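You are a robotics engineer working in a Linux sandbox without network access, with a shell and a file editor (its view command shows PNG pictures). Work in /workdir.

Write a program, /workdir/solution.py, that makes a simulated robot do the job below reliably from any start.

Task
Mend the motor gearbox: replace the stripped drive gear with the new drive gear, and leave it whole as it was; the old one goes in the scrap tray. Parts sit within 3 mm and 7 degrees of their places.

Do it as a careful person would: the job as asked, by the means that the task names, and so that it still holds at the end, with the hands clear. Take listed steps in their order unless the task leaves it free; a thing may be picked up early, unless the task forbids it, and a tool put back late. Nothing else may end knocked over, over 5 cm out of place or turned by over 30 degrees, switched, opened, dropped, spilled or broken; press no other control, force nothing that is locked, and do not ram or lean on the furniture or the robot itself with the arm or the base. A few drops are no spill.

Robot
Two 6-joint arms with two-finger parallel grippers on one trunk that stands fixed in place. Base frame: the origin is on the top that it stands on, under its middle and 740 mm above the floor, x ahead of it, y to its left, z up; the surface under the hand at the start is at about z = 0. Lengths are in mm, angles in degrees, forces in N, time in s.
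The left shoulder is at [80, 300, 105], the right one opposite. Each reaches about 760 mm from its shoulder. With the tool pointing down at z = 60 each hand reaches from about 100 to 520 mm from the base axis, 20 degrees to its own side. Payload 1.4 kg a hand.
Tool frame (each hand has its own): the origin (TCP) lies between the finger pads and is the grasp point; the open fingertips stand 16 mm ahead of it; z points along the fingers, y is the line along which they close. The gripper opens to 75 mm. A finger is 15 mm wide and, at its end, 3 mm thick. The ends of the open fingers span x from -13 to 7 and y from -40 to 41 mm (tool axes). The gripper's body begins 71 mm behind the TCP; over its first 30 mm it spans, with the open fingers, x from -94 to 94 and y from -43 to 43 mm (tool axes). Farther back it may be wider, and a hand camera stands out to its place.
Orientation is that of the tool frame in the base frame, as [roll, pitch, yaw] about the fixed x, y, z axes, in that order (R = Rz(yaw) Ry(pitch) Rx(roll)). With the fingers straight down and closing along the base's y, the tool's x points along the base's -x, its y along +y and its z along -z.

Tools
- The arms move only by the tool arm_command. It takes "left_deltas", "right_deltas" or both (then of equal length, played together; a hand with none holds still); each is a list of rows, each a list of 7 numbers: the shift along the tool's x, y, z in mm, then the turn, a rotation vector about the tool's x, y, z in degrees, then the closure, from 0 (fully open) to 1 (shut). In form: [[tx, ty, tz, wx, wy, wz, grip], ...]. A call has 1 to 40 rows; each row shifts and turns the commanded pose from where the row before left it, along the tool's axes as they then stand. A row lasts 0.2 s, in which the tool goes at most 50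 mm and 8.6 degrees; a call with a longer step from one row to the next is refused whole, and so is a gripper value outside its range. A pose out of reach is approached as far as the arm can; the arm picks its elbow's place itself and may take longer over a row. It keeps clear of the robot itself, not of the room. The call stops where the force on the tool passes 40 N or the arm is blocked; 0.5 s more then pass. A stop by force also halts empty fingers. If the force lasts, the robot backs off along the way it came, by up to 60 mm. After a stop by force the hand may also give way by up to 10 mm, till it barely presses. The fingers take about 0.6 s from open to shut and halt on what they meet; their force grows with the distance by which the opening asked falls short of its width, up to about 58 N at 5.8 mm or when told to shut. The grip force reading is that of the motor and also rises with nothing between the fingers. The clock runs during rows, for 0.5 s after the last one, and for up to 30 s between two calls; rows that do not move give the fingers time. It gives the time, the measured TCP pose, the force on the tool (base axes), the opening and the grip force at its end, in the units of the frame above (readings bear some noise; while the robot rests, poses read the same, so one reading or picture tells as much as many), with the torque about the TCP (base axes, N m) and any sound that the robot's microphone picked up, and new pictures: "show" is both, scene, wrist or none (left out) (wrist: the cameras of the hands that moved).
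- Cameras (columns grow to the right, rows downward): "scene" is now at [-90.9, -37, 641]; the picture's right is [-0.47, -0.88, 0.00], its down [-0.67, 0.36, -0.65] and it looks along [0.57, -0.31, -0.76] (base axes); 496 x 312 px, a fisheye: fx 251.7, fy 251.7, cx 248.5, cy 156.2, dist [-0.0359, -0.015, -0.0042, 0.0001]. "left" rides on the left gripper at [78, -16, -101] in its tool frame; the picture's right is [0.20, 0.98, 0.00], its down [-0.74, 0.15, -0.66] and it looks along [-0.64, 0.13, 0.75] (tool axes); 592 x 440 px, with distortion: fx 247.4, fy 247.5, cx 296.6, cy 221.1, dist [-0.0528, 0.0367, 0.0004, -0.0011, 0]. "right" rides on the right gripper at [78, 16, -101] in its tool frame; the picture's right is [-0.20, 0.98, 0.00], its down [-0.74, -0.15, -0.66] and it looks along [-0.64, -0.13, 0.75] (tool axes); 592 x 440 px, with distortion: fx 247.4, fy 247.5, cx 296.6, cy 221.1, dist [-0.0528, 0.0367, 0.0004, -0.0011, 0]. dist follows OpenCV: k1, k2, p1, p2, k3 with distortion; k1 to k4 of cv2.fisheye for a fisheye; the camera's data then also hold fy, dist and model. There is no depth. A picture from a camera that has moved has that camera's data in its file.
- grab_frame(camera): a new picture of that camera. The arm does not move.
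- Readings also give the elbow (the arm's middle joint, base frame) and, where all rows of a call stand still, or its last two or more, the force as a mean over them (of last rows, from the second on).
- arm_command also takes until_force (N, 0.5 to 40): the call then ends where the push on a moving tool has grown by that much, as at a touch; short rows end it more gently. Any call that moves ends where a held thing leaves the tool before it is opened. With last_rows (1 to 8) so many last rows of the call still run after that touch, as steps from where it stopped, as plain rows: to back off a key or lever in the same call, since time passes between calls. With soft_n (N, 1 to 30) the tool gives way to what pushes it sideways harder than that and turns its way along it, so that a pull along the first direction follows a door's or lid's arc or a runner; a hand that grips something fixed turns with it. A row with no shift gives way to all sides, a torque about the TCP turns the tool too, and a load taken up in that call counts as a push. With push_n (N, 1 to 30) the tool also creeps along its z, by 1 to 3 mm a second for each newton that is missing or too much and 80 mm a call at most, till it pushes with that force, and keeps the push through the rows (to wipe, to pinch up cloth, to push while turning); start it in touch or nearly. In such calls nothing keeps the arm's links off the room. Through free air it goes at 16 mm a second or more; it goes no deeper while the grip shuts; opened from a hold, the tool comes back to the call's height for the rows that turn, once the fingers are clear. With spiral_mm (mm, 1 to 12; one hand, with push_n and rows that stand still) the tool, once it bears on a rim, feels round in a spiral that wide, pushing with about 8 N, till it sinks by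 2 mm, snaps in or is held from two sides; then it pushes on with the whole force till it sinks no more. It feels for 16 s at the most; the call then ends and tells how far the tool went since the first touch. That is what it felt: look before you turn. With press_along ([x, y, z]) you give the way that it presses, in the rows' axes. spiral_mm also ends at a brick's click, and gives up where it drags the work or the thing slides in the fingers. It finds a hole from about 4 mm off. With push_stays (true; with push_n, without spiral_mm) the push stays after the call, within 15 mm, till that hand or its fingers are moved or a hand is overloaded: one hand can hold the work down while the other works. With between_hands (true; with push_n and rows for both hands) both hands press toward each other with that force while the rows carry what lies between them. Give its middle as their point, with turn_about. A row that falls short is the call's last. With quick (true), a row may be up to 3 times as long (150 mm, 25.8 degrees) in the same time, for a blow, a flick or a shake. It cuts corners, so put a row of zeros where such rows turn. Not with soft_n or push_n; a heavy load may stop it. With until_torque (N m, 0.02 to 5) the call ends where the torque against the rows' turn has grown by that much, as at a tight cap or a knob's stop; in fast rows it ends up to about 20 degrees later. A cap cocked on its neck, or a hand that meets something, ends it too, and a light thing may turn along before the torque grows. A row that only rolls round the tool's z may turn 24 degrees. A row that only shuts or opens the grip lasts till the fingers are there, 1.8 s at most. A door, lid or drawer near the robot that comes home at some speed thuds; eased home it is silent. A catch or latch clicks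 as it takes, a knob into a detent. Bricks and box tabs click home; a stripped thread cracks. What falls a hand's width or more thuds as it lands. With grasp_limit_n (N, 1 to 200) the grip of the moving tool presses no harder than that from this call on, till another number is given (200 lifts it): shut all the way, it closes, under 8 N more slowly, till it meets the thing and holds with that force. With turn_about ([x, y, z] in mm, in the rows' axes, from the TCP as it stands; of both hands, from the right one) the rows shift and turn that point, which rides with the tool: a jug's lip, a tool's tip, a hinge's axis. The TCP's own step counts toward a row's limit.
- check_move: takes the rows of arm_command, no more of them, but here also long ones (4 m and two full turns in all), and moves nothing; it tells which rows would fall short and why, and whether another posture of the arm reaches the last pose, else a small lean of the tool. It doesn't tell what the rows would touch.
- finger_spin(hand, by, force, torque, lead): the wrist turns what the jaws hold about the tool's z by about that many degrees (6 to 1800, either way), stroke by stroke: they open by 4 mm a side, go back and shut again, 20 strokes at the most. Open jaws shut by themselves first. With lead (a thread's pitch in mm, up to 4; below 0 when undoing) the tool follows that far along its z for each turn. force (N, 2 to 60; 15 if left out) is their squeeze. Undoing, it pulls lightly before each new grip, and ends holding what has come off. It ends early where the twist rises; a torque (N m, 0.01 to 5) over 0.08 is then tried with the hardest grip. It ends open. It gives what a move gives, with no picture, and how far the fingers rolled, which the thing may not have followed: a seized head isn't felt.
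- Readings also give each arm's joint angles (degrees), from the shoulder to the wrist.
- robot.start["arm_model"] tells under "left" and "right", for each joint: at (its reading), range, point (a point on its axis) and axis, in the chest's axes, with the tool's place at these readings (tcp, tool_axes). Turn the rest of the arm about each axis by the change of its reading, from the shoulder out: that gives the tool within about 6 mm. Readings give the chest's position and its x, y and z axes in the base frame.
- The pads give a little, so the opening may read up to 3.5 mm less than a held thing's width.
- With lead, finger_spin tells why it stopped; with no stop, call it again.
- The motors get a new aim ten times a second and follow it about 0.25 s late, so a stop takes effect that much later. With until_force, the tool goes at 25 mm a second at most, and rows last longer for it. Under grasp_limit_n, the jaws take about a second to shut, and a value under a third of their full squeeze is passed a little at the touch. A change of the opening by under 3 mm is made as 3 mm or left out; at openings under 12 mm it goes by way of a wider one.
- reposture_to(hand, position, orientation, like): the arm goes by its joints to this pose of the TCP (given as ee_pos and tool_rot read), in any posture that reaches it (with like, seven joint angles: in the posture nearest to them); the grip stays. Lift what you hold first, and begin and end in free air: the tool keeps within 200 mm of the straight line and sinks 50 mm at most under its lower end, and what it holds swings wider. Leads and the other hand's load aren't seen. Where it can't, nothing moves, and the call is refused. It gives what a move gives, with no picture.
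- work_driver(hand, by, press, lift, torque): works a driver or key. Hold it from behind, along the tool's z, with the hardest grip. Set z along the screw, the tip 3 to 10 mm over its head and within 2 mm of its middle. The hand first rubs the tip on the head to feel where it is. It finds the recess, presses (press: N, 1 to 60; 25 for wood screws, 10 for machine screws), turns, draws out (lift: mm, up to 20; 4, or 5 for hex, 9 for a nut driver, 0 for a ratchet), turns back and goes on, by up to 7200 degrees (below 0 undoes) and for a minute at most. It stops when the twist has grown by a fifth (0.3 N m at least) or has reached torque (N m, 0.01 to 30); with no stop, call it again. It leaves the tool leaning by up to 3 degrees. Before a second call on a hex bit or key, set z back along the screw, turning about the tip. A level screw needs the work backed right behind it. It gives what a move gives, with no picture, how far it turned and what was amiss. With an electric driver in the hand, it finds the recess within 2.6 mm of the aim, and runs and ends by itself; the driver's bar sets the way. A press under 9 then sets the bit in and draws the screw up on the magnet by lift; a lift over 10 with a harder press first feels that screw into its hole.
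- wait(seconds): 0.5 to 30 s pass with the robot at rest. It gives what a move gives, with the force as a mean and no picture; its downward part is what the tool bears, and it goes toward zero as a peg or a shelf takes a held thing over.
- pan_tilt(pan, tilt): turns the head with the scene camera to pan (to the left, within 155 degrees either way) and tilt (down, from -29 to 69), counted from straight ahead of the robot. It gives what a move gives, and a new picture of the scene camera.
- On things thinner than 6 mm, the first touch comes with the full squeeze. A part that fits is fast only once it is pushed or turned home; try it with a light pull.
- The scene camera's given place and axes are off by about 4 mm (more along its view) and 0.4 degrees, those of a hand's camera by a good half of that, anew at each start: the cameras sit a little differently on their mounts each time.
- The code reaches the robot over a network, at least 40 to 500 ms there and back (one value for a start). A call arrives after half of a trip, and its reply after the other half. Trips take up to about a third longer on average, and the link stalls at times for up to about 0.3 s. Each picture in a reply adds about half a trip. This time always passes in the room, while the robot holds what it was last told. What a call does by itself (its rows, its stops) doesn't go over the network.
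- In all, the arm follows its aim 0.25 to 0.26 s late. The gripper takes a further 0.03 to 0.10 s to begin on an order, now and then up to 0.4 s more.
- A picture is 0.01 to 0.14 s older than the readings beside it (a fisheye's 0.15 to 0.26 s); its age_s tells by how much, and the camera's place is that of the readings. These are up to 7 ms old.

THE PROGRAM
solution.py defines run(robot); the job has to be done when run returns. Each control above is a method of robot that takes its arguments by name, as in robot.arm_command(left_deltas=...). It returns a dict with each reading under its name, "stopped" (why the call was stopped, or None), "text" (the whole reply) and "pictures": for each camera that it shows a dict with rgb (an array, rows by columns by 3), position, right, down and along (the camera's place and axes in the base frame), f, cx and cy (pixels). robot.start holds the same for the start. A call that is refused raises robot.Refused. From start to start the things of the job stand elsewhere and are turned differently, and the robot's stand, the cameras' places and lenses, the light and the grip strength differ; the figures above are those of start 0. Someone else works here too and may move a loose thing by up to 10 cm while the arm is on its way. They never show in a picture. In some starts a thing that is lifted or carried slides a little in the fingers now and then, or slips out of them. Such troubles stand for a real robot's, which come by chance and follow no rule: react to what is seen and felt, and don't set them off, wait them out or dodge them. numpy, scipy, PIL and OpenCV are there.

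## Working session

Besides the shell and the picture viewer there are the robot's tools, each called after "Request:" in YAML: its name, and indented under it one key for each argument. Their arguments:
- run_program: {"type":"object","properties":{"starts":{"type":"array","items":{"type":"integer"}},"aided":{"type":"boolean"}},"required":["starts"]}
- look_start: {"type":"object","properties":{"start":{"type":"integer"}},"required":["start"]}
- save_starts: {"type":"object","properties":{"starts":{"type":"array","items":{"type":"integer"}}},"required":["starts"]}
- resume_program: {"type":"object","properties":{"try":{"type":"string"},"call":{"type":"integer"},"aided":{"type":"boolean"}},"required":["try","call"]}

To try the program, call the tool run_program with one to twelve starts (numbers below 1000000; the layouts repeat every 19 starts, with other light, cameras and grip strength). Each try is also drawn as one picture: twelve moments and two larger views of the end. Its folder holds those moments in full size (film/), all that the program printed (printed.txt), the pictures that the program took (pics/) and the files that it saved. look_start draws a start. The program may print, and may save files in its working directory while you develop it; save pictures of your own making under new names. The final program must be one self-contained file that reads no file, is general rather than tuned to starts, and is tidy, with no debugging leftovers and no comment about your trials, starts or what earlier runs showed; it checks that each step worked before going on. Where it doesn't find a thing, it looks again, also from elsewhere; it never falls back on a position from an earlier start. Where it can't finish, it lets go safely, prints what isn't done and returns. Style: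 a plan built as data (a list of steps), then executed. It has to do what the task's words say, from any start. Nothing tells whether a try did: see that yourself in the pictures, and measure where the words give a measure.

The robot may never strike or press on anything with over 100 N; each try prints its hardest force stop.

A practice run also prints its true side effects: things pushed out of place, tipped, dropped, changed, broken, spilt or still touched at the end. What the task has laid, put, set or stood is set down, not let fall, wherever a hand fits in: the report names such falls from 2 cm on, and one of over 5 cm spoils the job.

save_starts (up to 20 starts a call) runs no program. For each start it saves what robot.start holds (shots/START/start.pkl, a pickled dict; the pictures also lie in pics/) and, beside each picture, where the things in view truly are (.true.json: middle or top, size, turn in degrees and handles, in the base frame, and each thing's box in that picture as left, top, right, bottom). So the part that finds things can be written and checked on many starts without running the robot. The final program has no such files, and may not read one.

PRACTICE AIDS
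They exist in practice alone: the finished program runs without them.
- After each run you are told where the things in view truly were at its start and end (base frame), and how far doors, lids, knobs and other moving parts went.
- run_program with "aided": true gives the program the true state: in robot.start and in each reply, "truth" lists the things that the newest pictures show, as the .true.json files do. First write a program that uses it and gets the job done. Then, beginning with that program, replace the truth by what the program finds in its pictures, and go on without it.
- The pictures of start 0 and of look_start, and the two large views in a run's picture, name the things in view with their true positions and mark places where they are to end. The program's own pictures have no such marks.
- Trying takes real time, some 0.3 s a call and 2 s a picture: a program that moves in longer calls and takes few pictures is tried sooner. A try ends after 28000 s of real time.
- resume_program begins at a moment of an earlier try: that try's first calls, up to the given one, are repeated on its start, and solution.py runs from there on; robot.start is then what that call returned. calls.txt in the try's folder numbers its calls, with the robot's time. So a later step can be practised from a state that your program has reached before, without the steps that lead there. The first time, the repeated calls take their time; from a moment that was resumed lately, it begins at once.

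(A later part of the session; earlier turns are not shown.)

```bash
cd /workdir; ls; wc -l src/*.py; ls runs | tail -30
```

```text
__pycache__
dev
old
pics
runs
shots
solution.py
src
start0
   118 src/a_head.py
   114 src/b_shape.py
   127 src/c_models.py
   216 src/d_view.py
   111 src/e_belief.py
   288 src/f_arm.py
   164 src/g_bench.py
   161 src/h_search.py
   320 src/i_plan.py
   355 src/j_skill.py
    36 src/k_run.py
  2010 total
017_start31
017_start32
017_start33
017_start34
017_start35
018_start0
018_start28
019_start36
019_start37
019_start38
019_start39
019_start40
019_start41
019_start42
019_start43
019_start44
019_start45
019_start46
019_start47
020_start8
021_start48
021_start49
021_start50
021_start51
021_start52
021_start53
021_start54
021_start55
021_start56
021_start57
```

```bash
cd /workdir; cat src/a_head.py src/b_shape.py src/c_models.py
```

```text
from dataclasses import dataclass
from functools import cache, partial
from itertools import islice, product

import cv2
import numpy as np
from scipy.linalg import block_diag
from scipy.spatial import ConvexHull
from scipy.spatial.distance import cdist
from scipy.spatial.transform import Rotation


# ----------------------------------------------------------------------------- frames

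UP = np.array([0.0, 0.0, 1.0])


def turn(vector):
    """The rotation matrix of a rotation vector in degrees."""
    return cv2.Rodrigues(np.radians(np.asarray(vector, float)))[0]


def turn_of(rotation):
    """The rotation vector, in degrees, of a rotation matrix."""
    return np.degrees(cv2.Rodrigues(np.ascontiguousarray(rotation))[0].ravel())


def frame(place=(0, 0, 0), rotation=None):
    pose = np.eye(4)
    pose[:3, 3] = place
    if rotation is not None:
        pose[:3, :3] = rotation
    return pose


def upright(x, y, yaw=0.0, z=0.0):
    return frame((x, y, z), turn((0, 0, yaw)))


def inverse(pose):
    return frame(-pose[:3, :3].T @ pose[:3, 3], pose[:3, :3].T)


def carry(pose, points):
    return np.asarray(points, float) @ pose[:3, :3].T + pose[:3, 3]


def nudge(six):
    """The frame of a shift (mm) and a turn (degrees)."""
    return frame(six[:3], turn(six[3:]))


def shifted(pose, by):
    return frame(pose[:3, 3] + by, pose[:3, :3])


def above(pose, height):
    return shifted(pose, UP * height)


def gap_between(pose, other):
    """The shift (mm) and the turn (degrees), in base axes, that take `pose` to `other`."""
    return np.r_[other[:3, 3] - pose[:3, 3], turn_of(other[:3, :3] @ pose[:3, :3].T)]


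def apart(pose, other):
    return np.linalg.norm(other[:3, 3] - pose[:3, 3])


def span(pose, other):
    """How far apart two poses are, a degree counting as 6 mm."""
    gap = gap_between(pose, other)
    return max(np.linalg.norm(gap[:3]), 6 * np.linalg.norm(gap[3:]), 1e-6)


def toward(pose, other, share):
    gap = share * gap_between(pose, other)
    return frame(pose[:3, 3] + gap[:3], turn(gap[3:]) @ pose[:3, :3])


def heading(vector):
    return float(np.degrees(np.arctan2(vector[1], vector[0])))


def bearing(angle):
    return np.array([np.cos(np.radians(angle)), np.sin(np.radians(angle)), 0.0])


def wrap(angle, period=360.0):
    return (angle + period / 2) % period - period / 2


def lean_of(pose):
    """The angle, in degrees, between a frame's z and the upright."""
    return float(np.degrees(np.arccos(np.clip(pose[2, 2], -1, 1))))


def dot(vectors, others):
    return np.einsum("...i,...i", vectors, others)


def cross(vectors, others):
    return vectors[..., (1, 2, 0)] * others[..., (2, 0, 1)] - vectors[..., (2, 0, 1)] * others[..., (1, 2, 0)]


def unit(vectors):
    return vectors / np.maximum(np.linalg.norm(vectors, axis=-1, keepdims=True), 1e-9)


def tool_axes(course, pitch):
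    """Fingers that close level and point `pitch` degrees below the heading `course`."""
    return turn((0, 0, course)) @ turn((0, 90 + pitch, 0))


def course_of(tool):
    return heading(tool[:3, 1]) - 90


# ----------------------------------------------------------------------------- shapes

def tone(rgb):
    """Log brightness, warmth and greenness: their steps outlast a change of light."""
    log = np.log(np.asarray(rgb, np.float32) + 20)
    red, green, blue = log[..., 0], log[..., 1], log[..., 2]
    return np.stack([0.2 * red + 0.3 * green + 0.1 * blue, red - blue,
                     1.5 * (green - 0.5 * (red + blue))], axis=-1)


COLOURS = {  # a face that looks up, a face that looks sideways
    "table": ((134, 134, 138), (134, 134, 138)),
    "iron": ((85, 85, 92), (47, 48, 52)),
    "black": ((62, 62, 64), (35, 35, 37)),
    "blue": ((66, 67, 73), (50, 50, 55)),
    "orange": ((205, 98, 60), (174, 80, 48)),
    "copper": ((175, 85, 38), (140, 60, 20)),
    "zinc": ((163, 164, 161), (110, 107, 102)),
    "steel": ((170, 167, 161), (98, 94, 88)),
    "brass": ((180, 148, 66), (112, 88, 38)),
    "seal": ((77, 110, 172), (77, 110, 172)),
    "rust": ((106, 74, 53), (52, 34, 22)),
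    "teeth": ((143, 138, 131), (110, 108, 105)),
    "slate": ((72, 75, 86), (52, 53, 59)),
    "shade": ((76, 75, 72), (68, 67, 64)),
    "bush": ((115, 65, 12), (115, 65, 12)),
    "pine": ((200, 166, 117), (115, 90, 58)),
    "oak": ((190, 142, 94), (125, 81, 42)),
    "red": ((143, 40, 36), (117, 32, 32)),
    "paper": ((215, 213, 208), (205, 203, 198)),
    "hole": ((43, 35, 28), (43, 35, 28)),
}
TONES = {name: tone(faces) for name, faces in COLOURS.items()}


class Solid:
    """An upright prism whose outline is a rectangle (half sides a, b) grown by r.

    `edges` names those worth looking for: t(op), f(oot), s(ides). A `hollow` one is open at the top.
    """

    def __init__(self, colour, z0, z1, r, x=0.0, y=0.0, a=0.0, b=0.0, edges="tfs", hollow=False):
        self.colour, self.edges, self.hollow = colour, edges, hollow
        self.z0, self.z1, self.r = z0, z1, r
        self.centre, self.half = np.array([x, y], float), np.array([a, b], float)
        angles = np.radians(np.arange(0, 360, 10 if r > 3 else 45))
        normals = np.c_[np.cos(angles), np.sin(angles), 0 * angles]
        reach = normals[:, :2] @ self.centre + np.abs(normals[:, :2]) @ self.half + r - 0.25
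        self.planes = np.vstack([[0, 0, 1, -z1], [0, 0, -1, z0], np.c_[normals, -reach]])
        self.middle = np.array([x, y, (z0 + z1) / 2])
        self.bound = np.hypot(np.hypot(a, b) + r, (z1 - z0) / 2) + 1
        self.rim, runs = self.outline()
        self.lines = [(np.c_[self.rim, np.full(len(runs), z)], np.c_[runs, np.zeros(len(runs))])
                      for kind, z in (("t", z1), ("f", z0)) if kind in edges]

    def outline(self):
        """The middles and the runs of short pieces round the outline."""
        step = np.clip((self.r + self.half.max()) / 10, 1.0, 5.0)
        signs = np.array([(1, 1), (-1, 1), (-1, -1), (1, -1), (1, 1)])
        knots = []
        for k in range(4):
            angles = np.linspace(k, k + 1, 2 + int(self.r * np.pi / 2 / step)) * np.pi / 2
            arc = signs[k] * self.half + self.r * np.c_[np.cos(angles), np.sin(angles)]
            side = (signs[k + 1] - signs[k]) * self.half
            count = int(np.ceil(np.linalg.norm(side) / step))
            knots += [*arc[:-1], *(arc[-1] + side * i / count for i in range(count))]
        runs = np.roll(knots, -1, axis=0) - knots
        return self.centre + knots + runs / 2, runs

    def samples(self, eye):
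        """For each edge seen from `eye`, the middles and the runs of its pieces."""
        if "s" not in self.edges:
            return self.lines
        rays, ahead = self.rim - eye[:2], self.centre - eye[:2]
        aside = np.arctan2(rays @ (-ahead[1], ahead[0]), rays @ ahead)
        count = max(2, int((self.z1 - self.z0) / 2))
        runs = np.tile(UP * (self.z1 - self.z0) / count, (count, 1))
        return self.lines + [((*widest, self.z0) + runs.cumsum(axis=0) - runs / 2, runs)
                             for widest in self.rim[[aside.argmin(), aside.argmax()]]]

    def distance(self, points):
        beyond = np.abs(points[:, :2] - self.centre) - self.half
        aside = np.linalg.norm(np.maximum(beyond, 0), axis=1) + np.minimum(beyond.max(axis=1), 0) - self.r
        over = np.maximum(self.z0 - points[:, 2], points[:, 2] - self.z1)
        aside = np.abs(aside) if self.hollow else aside
        return np.hypot(np.maximum(aside, 0), np.maximum(over, 0)) + np.minimum(np.maximum(aside, over), 0)


def block(colour, z0, z1, length, width, bevel=0.5, **more):
    return Solid(colour, z0, z1, bevel, a=length / 2 - bevel, b=width / 2 - bevel, **more)


def patch(colour, z, r, **more):
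    """A round mark or the mouth of a hole: on a top face or, at a height of nought or less, on the foot."""
    if z <= 0:
        return Solid(colour, z - 0.02, z + 0.1, r, **{"edges": "f", **more})
    return Solid(colour, z - 0.1, z + 0.02, r, **{"edges": "t", **more})


def marks(height, *rings):
    """Rings (colour, radius), the widest first, that are alike on both faces of a part."""
    return [patch(colour, z, r) for i, (colour, r) in enumerate(rings) for z in (-0.02 * i, height + 0.02 * i)]


def entry(planes, eye, rays, hollow=False):
    """Where rays from `eye` meet a convex body (inf if never), and by which plane they enter it."""
    slope = planes[:, :3] @ rays.T + 1e-12
    at = -(planes[:, :3] @ eye + planes[:, 3])[:, None] / slope
    inward = np.where(slope < 0, at, -np.inf)
    first, last = inward.max(axis=0), np.where(slope > 0, at, np.inf).min(axis=0)
    plane = inward.argmax(axis=0)
    return np.where((first < last) & (last > 0), np.where(hollow & (plane == 0), last, first), np.inf), plane


SPINDLE, MOTOR = -13.0, 13.0
SHAPES = {
    "case": [block("iron", 0, 14.8, 131.7, 109.7, 1.5, edges="t"),
             Solid("iron", 14.8, 25, 26.3, x=SPINDLE, edges="f"),
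             Solid("orange", 25, 52, 19, x=SPINDLE, edges="f"),
             Solid("orange", 52, 61.5, 27.9, a=13.1, edges="ts"),
             patch("zinc", 61.5, 27.9, a=13.1, edges=""),
             Solid("zinc", 61.6, 66, 24.5, a=13, edges="", hollow=True),
             patch("bush", 61.7, 5.3, x=MOTOR),
             Solid("steel", 62, 68, 8, x=SPINDLE, edges=""),
             Solid("steel", 68, 102, 5, x=SPINDLE, edges="s")],
    "cover": [Solid("zinc", 0, 47.5, 28.1, a=13), patch("hole", 47.5, 5.8, x=MOTOR), patch("shade", 0, 25.3, a=13)],
    "coil": [Solid("black", 0, 5.1, 25.8), Solid("copper", 5.1, 8.4, 24, edges=""),
             Solid("black", 8.4, 44, 25.8, edges="tf"), Solid("blue", 10.5, 41.5, 27.3, edges="s"),
             Solid("copper", 44, 47.5, 24, edges=""), Solid("black", 47.5, 52, 25.8), *marks(52, ("hole", 19.5))],
    "armature": [Solid("steel", 0, 6, 2.4, edges=""), Solid("steel", 6, 27, 3.85, edges="s"),
                 Solid("steel", 27, 54.2, 4.9, edges="s"), Solid("black", 54.2, 61.2, 16.9, edges="fs"),
                 Solid("copper", 65.3, 71.3, 15, edges="f"), Solid("blue", 71.3, 104.5, 17.3),
                 Solid("copper", 104.5, 112, 15, edges=""), Solid("copper", 112, 125.1, 10.9, edges="ts"),
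                 Solid("steel", 125.1, 137.5, 3.9, edges="s")],
    "bearing": [Solid("steel", 0, 7.8, 12.6, edges="fs"), *marks(7.8, ("seal", 11), ("steel", 7.4), ("hole", 5.3))],
    "ratchet": [Solid("slate", 0, 7.5, 16.1), patch("teeth", 7.5, 16.1, edges=""), patch("blue", 7.52, 8.75),
                patch("hole", 0, 5.3)],
    "spacer": [Solid("brass", 0, 7.2, 10.1), *marks(7.2, ("hole", 5.2))],
    "old gear": [Solid("rust", 0, 10, 21.4), *marks(10, ("hole", 5.45))],
    "new gear": [Solid("steel", 0, 10, 21.4), *marks(10, ("hole", 5.3))],
    "board": [block("pine", 0, 9, 270.2, 230, edges="t"), block("oak", 9, 24.4, 270.2, 7.7, y=111.2),
              *(Solid("oak", 9, 21, 13, x=x, y=-80, edges="") for x in (-94, -31, 31, 94))],
    "rest": [block("oak", 9, 64.5, 29.3, 29.3), patch("hole", 64.5, 5.65)],
    "spares": [block("pine", 0, 9, 90, 90, edges="t"), block("oak", 9, 24.4, 90, 7.6, y=41.3),
               Solid("oak", 9, 17, 13, y=-5, edges="")],
    "tray": [block("red", 4, 28, 109.2, 109.2, 12, edges="t", hollow=True)],
    "easel": [block("paper", 0, 2, 420, 4, edges="")],
    "leaflet": [block("paper", -2, 0, 420, 110, y=55, edges="t"), block("paper", -2, 0, 420, 190, y=202, edges="")],
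}
FIXTURES = ("case", "board", "spares", "tray")
TABLE = (0, 720), (-480, 820)  # along x and y: where a fallen part is looked for
REGIONS = {**dict.fromkeys(FIXTURES, ((60, 640), (-480, 680))), "easel": ((360, 680), (-300, 500))}  # and the other things
OFF_LIMITS = [Solid("iron", 0, 92, 1, a=49, b=330), Solid("iron", 0, 600, 84, x=-77),  # the robot's trunk and feet
              *(Solid("iron", 0, 150, 60, x=68, y=y) for y in (300, -300)),
              Solid("paper", 0, 900, 1, y=-600, a=900, b=120),  # the wall to its right
              Solid("oak", 0, 30, 1, y=1060, a=900, b=200)]  # and what lies on the bench to its left
PARKED_ARM = Solid("iron", 200, 600, 85, x=-130, a=120)  # about the point on the table under its tool


@dataclass(frozen=True)
class Grip:
    width: float
    toe: float  # the height of the fingertips over the face that the part rests on
    along: float = 0.0  # and their distance from its foot
    course: float = 0.0  # degrees between the fingers' course and the part's length


@dataclass(frozen=True)
class Stance:
    """A way in which a part rests on a level face, and how it is gripped then."""
    grips: tuple  # the best first
    pitches: tuple  # of the fingers, the best first
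    period: int = 0  # the turn about the upright after which it looks the same; nought if it is round
    tipped: tuple = (0, 0, 0)  # its turn from upright
    foot: tuple = (0, 0, 0)  # the point of it that lies on that face

    def pose(self):
        return frame(rotation=turn(self.tipped)) @ frame(-np.array(self.foot))


RING_PITCHES, FALLEN_PITCHES = (80, 72, 64, 58, 88), (75, 60, 90, 50, 44, 105)


def lying(width, level, *grips, period=180):
    """The stance of a round part on its side, gripped at this level of its axis or else by the further grips."""
    return Stance((Grip(width, width / 2 - 7), *grips), FALLEN_PITCHES, period, (0, 90, 0), (width / 2, 0, level))


def ring(width, height):
    return Stance((Grip(width, height - 5.5), Grip(width, height - 3.5)), RING_PITCHES), lying(width, height / 2)


STANCES = {  # the first of each is upright
    "coil": (Stance((Grip(54.3, 20), Grip(54.3, 30)), (56, 52)), lying(54.3, 26, Grip(52, 37, course=90))),
    "armature": (Stance((Grip(34.1, 76),), (60, 56, 52)),
                 lying(34.1, 80, Grip(34.1, 13, 16), Grip(21.5, 12, 38), Grip(9.5, 12, -38), period=360)),
    "cover": (Stance((Grip(55.5, 10), Grip(55.5, 29), Grip(55.5, 24, 11), Grip(55.5, 24, -11)), (75, 82, 68, 88, 60), 180),
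              Stance((Grip(55.5, 32),), FALLEN_PITCHES, 180, (180, 0, 0), (0, 0, 47.5)),
              *(Stance(tuple(Grip(47.5, 36, along) for along in (0, 20, -20)), FALLEN_PITCHES, 180,
                       (90 * side, 0, 0), (0, -28.1 * side, 23.75)) for side in (1, -1))),
    "bearing": ring(25.5, 8.2),
    "ratchet": (*ring(31.5, 7.5), Stance((Grip(31.5, 2),), RING_PITCHES, 0, (180, 0, 0), (0, 0, 7.5))),
    "spacer": ring(19.7, 7.2),
    "old gear": ring(42.3, 9),
    "new gear": ring(42.3, 9),
}
WEIGHTS = {"coil": 4.0, "armature": 2.5, "cover": 1.4, "bearing": 0.2, "ratchet": 0.4, "spacer": 0.15,
           "old gear": 0.9, "new gear": 0.9}
ONE_WAY_UP = ("armature", "cover", "ratchet")


def footing(name, pose):
    """The stance that is nearest to a part's pose, and the frame of that stance's foot."""
    return max(((stance, pose @ inverse(stance.pose())) for stance in STANCES[name]), key=lambda pair: pair[1][2, 2])


@dataclass(frozen=True)
class Socket:
    """The place of a part's foot on another thing, and the heights at which to stop on the way down to it."""
    place: tuple
    stops: tuple  # the first is just over the mouth; the others are just over or just past a narrow spot
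    snaps: bool = False


ON_SPINDLE = (106.5, 98)
SOCKETS = {
    ("coil", "case"): Socket((MOTOR, 0, 110), (198, 172, 155, 121)),
    ("armature", "case"): Socket((MOTOR, 0, 56), (114, 100, 86, 78, 66)),
    ("cover", "case"): Socket((0, 0, 62), (107, 82, 70), snaps=True),
    ("bearing", "case"): Socket((SPINDLE, 0, 95), ON_SPINDLE),
    ("ratchet", "case"): Socket((SPINDLE, 0, 86), ON_SPINDLE),
    ("spacer", "case"): Socket((SPINDLE, 0, 78), ON_SPINDLE),
    ("old gear", "case"): Socket((SPINDLE, 0, 68), ON_SPINDLE),
    ("new gear", "case"): Socket((SPINDLE, 0, 68), ON_SPINDLE),
    ("armature", "rest"): Socket((0, 0, 10.6), (68.5, 54, 41, 33)),
    ("new gear", "spares"): Socket((0, -5, 17), (32,)),
}
FLOORS = {"board": (9, 135, 107), "spares": (9, 45, 37), "tray": (4, 48, 48),  # height, half length, half width
          "case": (14.8, 66, 55)}
```

```bash
cd /workdir; cat src/d_view.py src/e_belief.py
```

```text
# ----------------------------------------------------------------------------- pictures

class View:
    """One picture with its lens and its camera's pose; `blinds` are convex bodies that hide what lies behind them."""

    def __init__(self, picture, eye, blinds=()):
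        self.eye = eye
        self.focal = np.array([picture["f"], picture["fy"]])
        self.centre = np.array([picture["cx"], picture["cy"]]) - 0.5
        self.dist = np.asarray(picture["dist"], float)
        self.fisheye = picture["model"] == "fisheye"
        self.blinds, self.scene = list(blinds), []
        rgb = np.asarray(picture["rgb"], np.float32)
        self.size = np.array(rgb.shape[1::-1])
        self.smooth = cv2.GaussianBlur(rgb, (0, 0), 0.6)
        self.tones = {}

    def tone(self, blur):
        if blur not in self.tones:
            self.tones[blur] = cv2.GaussianBlur(tone(self.smooth), (0, 0), blur)
        return self.tones[blur]

    def project(self, points):
        k = self.dist
        if self.fisheye:
            radius = np.maximum(np.hypot(points[..., 0], points[..., 1]), 1e-9)
            angle = np.arctan2(radius, points[..., 2])
            flat = points[..., :2] * (angle * np.polyval([*k[::-1], 1], angle ** 2) / radius)[..., None]
        else:
            x, y = (np.clip(points[..., i] / np.maximum(points[..., 2], 1.0), -2, 2) for i in (0, 1))
            r2 = x * x + y * y
            gain = 1 + r2 * (k[0] + r2 * (k[1] + r2 * k[4]))
            flat = np.stack([x * gain + 2 * k[2] * x * y + k[3] * (r2 + 2 * x * x),
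                             y * gain + 2 * k[3] * x * y + k[2] * (r2 + 2 * y * y)], axis=-1)
        return self.centre + self.focal * flat

    def inside(self, pixels, margin=5):
        return ((pixels > margin) & (pixels < self.size - 1 - margin)).all(axis=-1)

    def hides(self, points):
        """Which of these points in the camera's frame lie behind a blind?"""
        hidden = np.zeros(len(points), bool)
        for planes in self.blinds:
            hidden |= entry(planes, np.zeros(3), points)[0] < 1
        return hidden

    @staticmethod
    def read(image, pixels):
        return cv2.remap(image, np.ascontiguousarray(pixels, np.float32), None, cv2.INTER_LINEAR,
                         borderMode=cv2.BORDER_REPLICATE)


def cast(rays, shapes, poses, up):
    """The distance and the tone of the first solid that each ray meets."""
    depth = np.full(len(rays), np.inf)
    tones = np.tile(TONES["table"][0], (len(rays), 1))
    for solids, pose in zip(shapes, poses):
        eye, local = inverse(pose)[:3, 3], rays @ pose[:3, :3]
        for solid in solids:
            ahead = solid.middle - eye
            near = np.flatnonzero(local @ ahead > np.sqrt(max(ahead @ ahead - solid.bound ** 2, 0)))
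            if len(near):
                at, plane = entry(solid.planes, eye, local[near], solid.hollow)
                nearer = at < depth[near]
                depth[near[nearer]] = at[nearer]
                lit = np.clip(solid.planes[plane[nearer], :3] @ (up @ pose[:3, :3]), 0, 1)
                tones[near[nearer]] = np.c_[lit, 1 - lit] @ TONES[solid.colour]
    return depth, tones


class Edges:
    """Pieces of edge in the camera's frame, each with the step of tone expected across it."""

    def __init__(self, view, points, runs, steps, body, line):
        self.points, self.step, self.body, self.line = points, steps, body, line
        self.pixels = view.project(points)
        self.slopes = np.stack([view.project(points + axis) - self.pixels for axis in 0.1 * np.eye(3)],
                               axis=-1) / 0.1
        along = np.einsum("nij,nj->ni", self.slopes, runs)
        self.normal = unit(along[:, ::-1] * (-1, 1))
        self.length = np.linalg.norm(along, axis=1)

    def motion(self, twists):
        """Pixels moved for a unit of each parameter, given each body's (shift, turn) for it."""
        twist = twists[self.body]
        moved = twist[:, :, :3] + cross(twist[:, :, 3:], self.points[:, None])
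        return self.slopes @ moved.transpose(0, 2, 1)

    def likeness(self, view, moves, gap, chosen=slice(None)):
        """How like the expected steps of tone those in the picture are, from -1 to 1."""
        image, pixels = view.tone(gap / 2), (self.pixels[chosen] + moves).astype(np.float32)
        aside, step = (gap * self.normal[chosen]).astype(np.float32), self.step[chosen].astype(np.float32)
        seen = view.read(image, pixels + aside) - view.read(image, pixels - aside)
        return 2 * dot(seen, step) / (dot(seen, seen) + dot(step, step) + 0.01)

    def match(self, view, spread):
        """For each piece, the offset along its normal to the likeliest edge, and its worth."""
        offsets = np.arange(-np.ceil(2.5 * spread) - 2, np.ceil(2.5 * spread) + 2.1, 0.5)
        line = self.pixels[:, None] + offsets[None, :, None] * self.normal[:, None]
        along = (self.normal[:, ::-1] * (1, -1))[:, None]
        profile = sum(view.read(view.smooth, line + s * along) for s in (-1, 0, 1)) / 3
        strength = np.linalg.norm(profile[:, 3:-1] - profile[:, 1:-3], axis=-1)
        before, peak, after = strength[:, :-2], strength[:, 1:-1], strength[:, 2:]
        tones = tone(profile)
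        seen, step = tones[:, 6:] - tones[:, :-6], self.step[:, None]
        agree = dot(seen, step) / np.sqrt((dot(seen, seen) + 0.003) * (dot(step, step) + 0.003))
        sure = np.clip(np.linalg.norm(step, axis=-1) / 0.3, 0, 1)
        worth = (1 - sure) * 0.6 + sure * np.clip(agree, 0, 1) ** 2
        worth = worth * peak ** 2 / (peak ** 2 + 100) * ((peak >= before) & (peak > after))
        best = (worth * np.exp(-0.5 * (offsets[3:-3] / spread) ** 2)).argmax(axis=1)
        at = np.arange(len(best)), best
        bend = np.minimum(before[at] - 2 * peak[at] + after[at], -1e-6)
        return offsets[3:-3][best] + 0.25 * np.clip((before[at] - after[at]) / bend, -1, 1), worth[at]


def pieces(shapes, poses):
    """All pieces of edge of the shapes: their middles, runs, bodies and lines."""
    points, runs, bodies = [], [], []
    for body, (solids, pose) in enumerate(zip(shapes, poses)):
        eye = inverse(pose)[:3, 3]
        for solid in solids:
            for middles, steps in solid.samples(eye):
                points.append(carry(pose, middles))
                runs.append(steps @ pose[:3, :3].T)
                bodies.append(body)
    lines = np.repeat(np.arange(len(runs)), [len(steps) for steps in runs])
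    return np.vstack(points), np.vstack(runs), np.array(bodies)[lines], lines


def sight(view, shapes, poses, first=None):
    """The edges that the shapes, or the `first` few of them, would show at these poses in the camera's frame."""
    points, runs, body, line = pieces(shapes[:first], poses)
    strides = np.clip(2.5 * np.linalg.norm(points, axis=1) // (np.linalg.norm(runs, axis=1) * view.focal[0]), 1, 8)
    runs = runs * strides[:, None]
    kept = np.flatnonzero((np.arange(len(runs)) % strides == 0) & (points[:, 2] > 20) & view.inside(view.project(points)))
    rays, distance = unit(points[kept]), np.linalg.norm(points[kept], axis=1)
    aside = unit(cross(rays, runs[kept])) * 1.3 / view.focal[0]
    depths, tones = cast(unit(np.vstack([rays, rays + aside, rays - aside])), shapes, poses, view.eye[2, :3])
    depths, tones = depths.reshape(3, -1), tones.reshape(3, -1, 3)
    clear = (depths[0] > distance - 1.2) & (depths[1:].max(axis=0) > distance - 3) & ~view.hides(points[kept])
    kept = kept[clear]
    return Edges(view, points[kept], runs[kept], (tones[1] - tones[2])[clear], body[kept], line[kept])


def twists_of(place, values):
    """Each body's motion in the camera's frame for a unit of each parameter."""
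    backs = np.array([inverse(pose) for pose in place(values)])
    change = np.array([place(values + step) for step in 0.01 * np.eye(len(values))]) @ backs - np.eye(4)
    return change[:, :, (0, 1, 2, 2, 0, 1), (3, 3, 3, 1, 2, 0)].transpose(1, 0, 2) / 0.01


def search(view, see, place, mean, cov, rng):
    """The likeliest parameters within the whole doubt `cov`, by narrowing random trials."""
    values, spread, weigh = mean, cov, np.linalg.inv(cov)
    edges = None
    for gap in (6, 6, 4, 4, 3, 2, 2):
        if edges is None:
            edges = see(place(values))
            weight = edges.length * np.clip(np.linalg.norm(edges.step, axis=1), 0, 0.5)
            if weight.sum() < 5:
                break
            chosen = rng.choice(len(weight), 250, p=weight / weight.sum())
            motion = edges.motion(twists_of(place, values))[chosen].reshape(-1, len(mean))
            seen = motion.T @ motion / len(chosen)
        if np.sqrt((seen * spread).sum()) < max(gap / 3, 1.5):
            continue
        trials = rng.standard_normal((1200, len(mean))) @ np.linalg.cholesky(spread).T
        trials[0] = 0
        moves = (trials @ motion.T).reshape(len(trials), -1, 2)
        off = values + trials - mean
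        score = edges.likeness(view, moves, gap, chosen).mean(axis=1) - 0.003 * ((off @ weigh) * off).sum(axis=1)
        best = trials[np.argsort(-score)[:40]]
        step = best[:6].mean(axis=0)
        scatter = ((best - step) @ seen * (best - step)).sum(axis=1).mean()
        values, edges = values + step, None
        spread = np.linalg.inv(weigh + seen * 6 / max(scatter, 0.5 * gap ** 2))
    return values


@dataclass
class Fit:
    values: np.ndarray
    cov: np.ndarray
    shown: np.ndarray  # for each body, the pixels of edge that it should show
    found: np.ndarray  # and the share of them that the picture bears out
    weakest: tuple  # these two for all bodies together, across the direction in which they are least

    def score(self):
        return self.shown @ (self.found - 0.3)


def refine(view, see, place, mean, cov, values, spreads=(3, 2, 1.3, 1, 0.8)):
    """Settles the parameters on the picture's edges, as a Kalman update of (mean, cov)."""
    weigh, twists = np.linalg.inv(cov), twists_of(place, values)
    for spread in spreads:
        edges = see(place(values))
        if len(edges.body) < 10:
            return Fit(mean, cov, np.zeros(len(twists)), np.zeros(len(twists)), (0, 0))
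        offset, worth = edges.match(view, spread)
        slope = np.einsum("ni,nik->nk", edges.normal, edges.motion(twists))
        share = edges.length / (4 + np.bincount(edges.line, edges.length)[edges.line] / 12)
        change = np.zeros(len(values))
        for _ in range(4):
            miss = offset - slope @ change
            weight = share * worth / (1 + (miss / (0.7 * spread)) ** 2) ** 2 / 0.5 ** 2
            gain = weigh + slope.T @ (slope * weight[:, None])
            change = np.linalg.solve(gain, slope.T @ (weight * offset) + weigh @ (mean - values))
        values = values + change
    clear = edges.length * np.clip(np.linalg.norm(edges.step, axis=1) / 0.3, 0.1, 1)
    met = clear * (np.abs(miss) < 1.0) * (worth > 0.25)
    shown, found = (np.bincount(edges.body, lengths, len(twists)) for lengths in (clear, met))
    facing = 2 * (edges.normal @ np.array([bearing(angle)[:2] for angle in range(0, 180, 30)]).T) ** 2
    weakest = (clear @ facing).min(), (met @ facing / (clear @ facing + 1)).min()
    return Fit(values, np.linalg.inv(gain), shown, found / np.maximum(shown, 1), weakest)


# ----------------------------------------------------------------------------- belief

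class Belief:
    """Blocks of corrections to the arms and to the things' places, with their joint covariance."""

    def __init__(self):
        self.mean, self.cov = np.zeros(0), np.zeros((0, 0))

    def add(self, doubt):
        self.mean = np.r_[self.mean, np.zeros(len(doubt))]
        self.cov = block_diag(self.cov, np.diag(np.square(doubt, dtype=float)))
        return np.arange(len(self.mean) - len(doubt), len(self.mean))

    def blur(self, block, doubt):
        self.cov[block, block] += np.square(doubt)

    def fade(self, block, keep, doubt):
        """Keeps the share `keep` of what was learnt about a block that strays by `doubt`."""
        keep = np.broadcast_to(keep, len(block))
        self.mean[block] *= keep
        self.cov[block] *= keep[:, None]
        self.cov[:, block] *= keep
        self.blur(block, np.sqrt(1 - keep ** 2) * doubt)

    def part(self, chosen):
        return self.mean[chosen], self.cov[np.ix_(chosen, chosen)]

    def learn(self, chosen, mean, cov):
        """Takes in a better estimate of the chosen entries."""
        old_mean, old_cov = self.part(chosen)
        gain = np.linalg.solve(old_cov, self.cov[chosen]).T
        self.mean = self.mean + gain @ (mean - old_mean)
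        self.cov = self.cov + gain @ (cov - old_cov) @ gain.T
        self.cov = (self.cov + self.cov.T) / 2

    def observe(self, slopes, seen, doubt):
        """Takes in measurements that are linear in the state."""
        gain = np.linalg.solve(slopes @ self.cov @ slopes.T + np.diag(np.square(doubt)), slopes @ self.cov).T
        self.mean = self.mean + gain @ (seen - slopes @ self.mean)
        self.cov = self.cov - gain @ slopes @ self.cov


def flat(shift, yaw=0.0):
    """The doubt about a thing that stands on a level face."""
    return np.maximum((shift, shift, 0.05, 0.02, 0.02, yaw), 0.02)


class Thing:
    """A rigid thing at the place `seat` on its parent: another thing, a hand, or None for the table."""

    def __init__(self, name, belief):
        self.name, self.shape, self.belief = name, SHAPES[name], belief
        self.block = belief.add(np.ones(6))
        self.parent, self.seat, self.doubt, self.pivot = None, None, None, None
        self.last_seen, self.strayed = None, False
        self.height = max(solid.z1 for solid in self.shape)
        self.outline = np.vstack([np.c_[rim, np.full(len(rim), z)] for solid in self.shape for z in (solid.z0, solid.z1)
                                  for rim in [solid.rim[::1 + len(solid.rim) // 16]]])
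        self.radius = np.linalg.norm(self.outline[:, :2], axis=1).max()
        self.middle = frame((MOTOR if name == "case" else 0, 0, self.height / 2))

    def put(self, parent, seat, doubt, pivot=frame()):
        """Sets its place anew, with a doubt that is given along and about the axes of `pivot`."""
        self.parent, self.seat, self.doubt, self.pivot = parent, seat, np.asarray(doubt, float), pivot
        self.belief.fade(self.block, 0.0, self.doubt)

    def lose(self):
        if self.known():
            self.last_seen, self.strayed = self.pose(), True
            self.put(None, None, self.doubt)

    def pose(self, state=None):
        state = self.belief.mean if state is None else state
        local = self.seat @ self.pivot @ nudge(state[self.block]) @ inverse(self.pivot)
        return local if self.parent is None else self.parent.pose(state) @ local

    def seat_on(self, carrier):
        """Its pose in the frame of a thing that it rides on."""
        local = self.seat @ self.pivot @ nudge(self.belief.mean[self.block]) @ inverse(self.pivot)
        return local if self.parent is carrier else self.parent.seat_on(carrier) @ local

    def centre(self, pose):
        return (pose @ self.middle)[:3, 3]

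    def turned(self, pose, by):
        """A pose of it, turned about its middle and in its own axes."""
        return pose @ self.middle @ frame(rotation=turn(by)) @ inverse(self.middle)

    def blocks(self):
        """The entries of the belief that its pose depends on."""
        return self.block if self.parent is None else np.r_[self.block, self.parent.blocks()]

    def loose(self):
        """Does it lie free on a face, where a nudge may shift it?"""
        return self.name not in ("rest", "leaflet") and not isinstance(self.parent, Arm) and not socket_of(self, self.parent)

    def known(self):
        return all(thing.seat is not None for thing in self.lineage())

    def lineage(self):
        """The things that it rides on, from the table up, and itself."""
        return (self.parent.lineage() if isinstance(self.parent, Thing) else []) + [self]


def socket_of(part, parent):
    return SOCKETS.get((part.name, parent.name)) if isinstance(parent, Thing) else None


def pose_of(parent):
    return np.eye(4) if parent is None else parent.pose()
```

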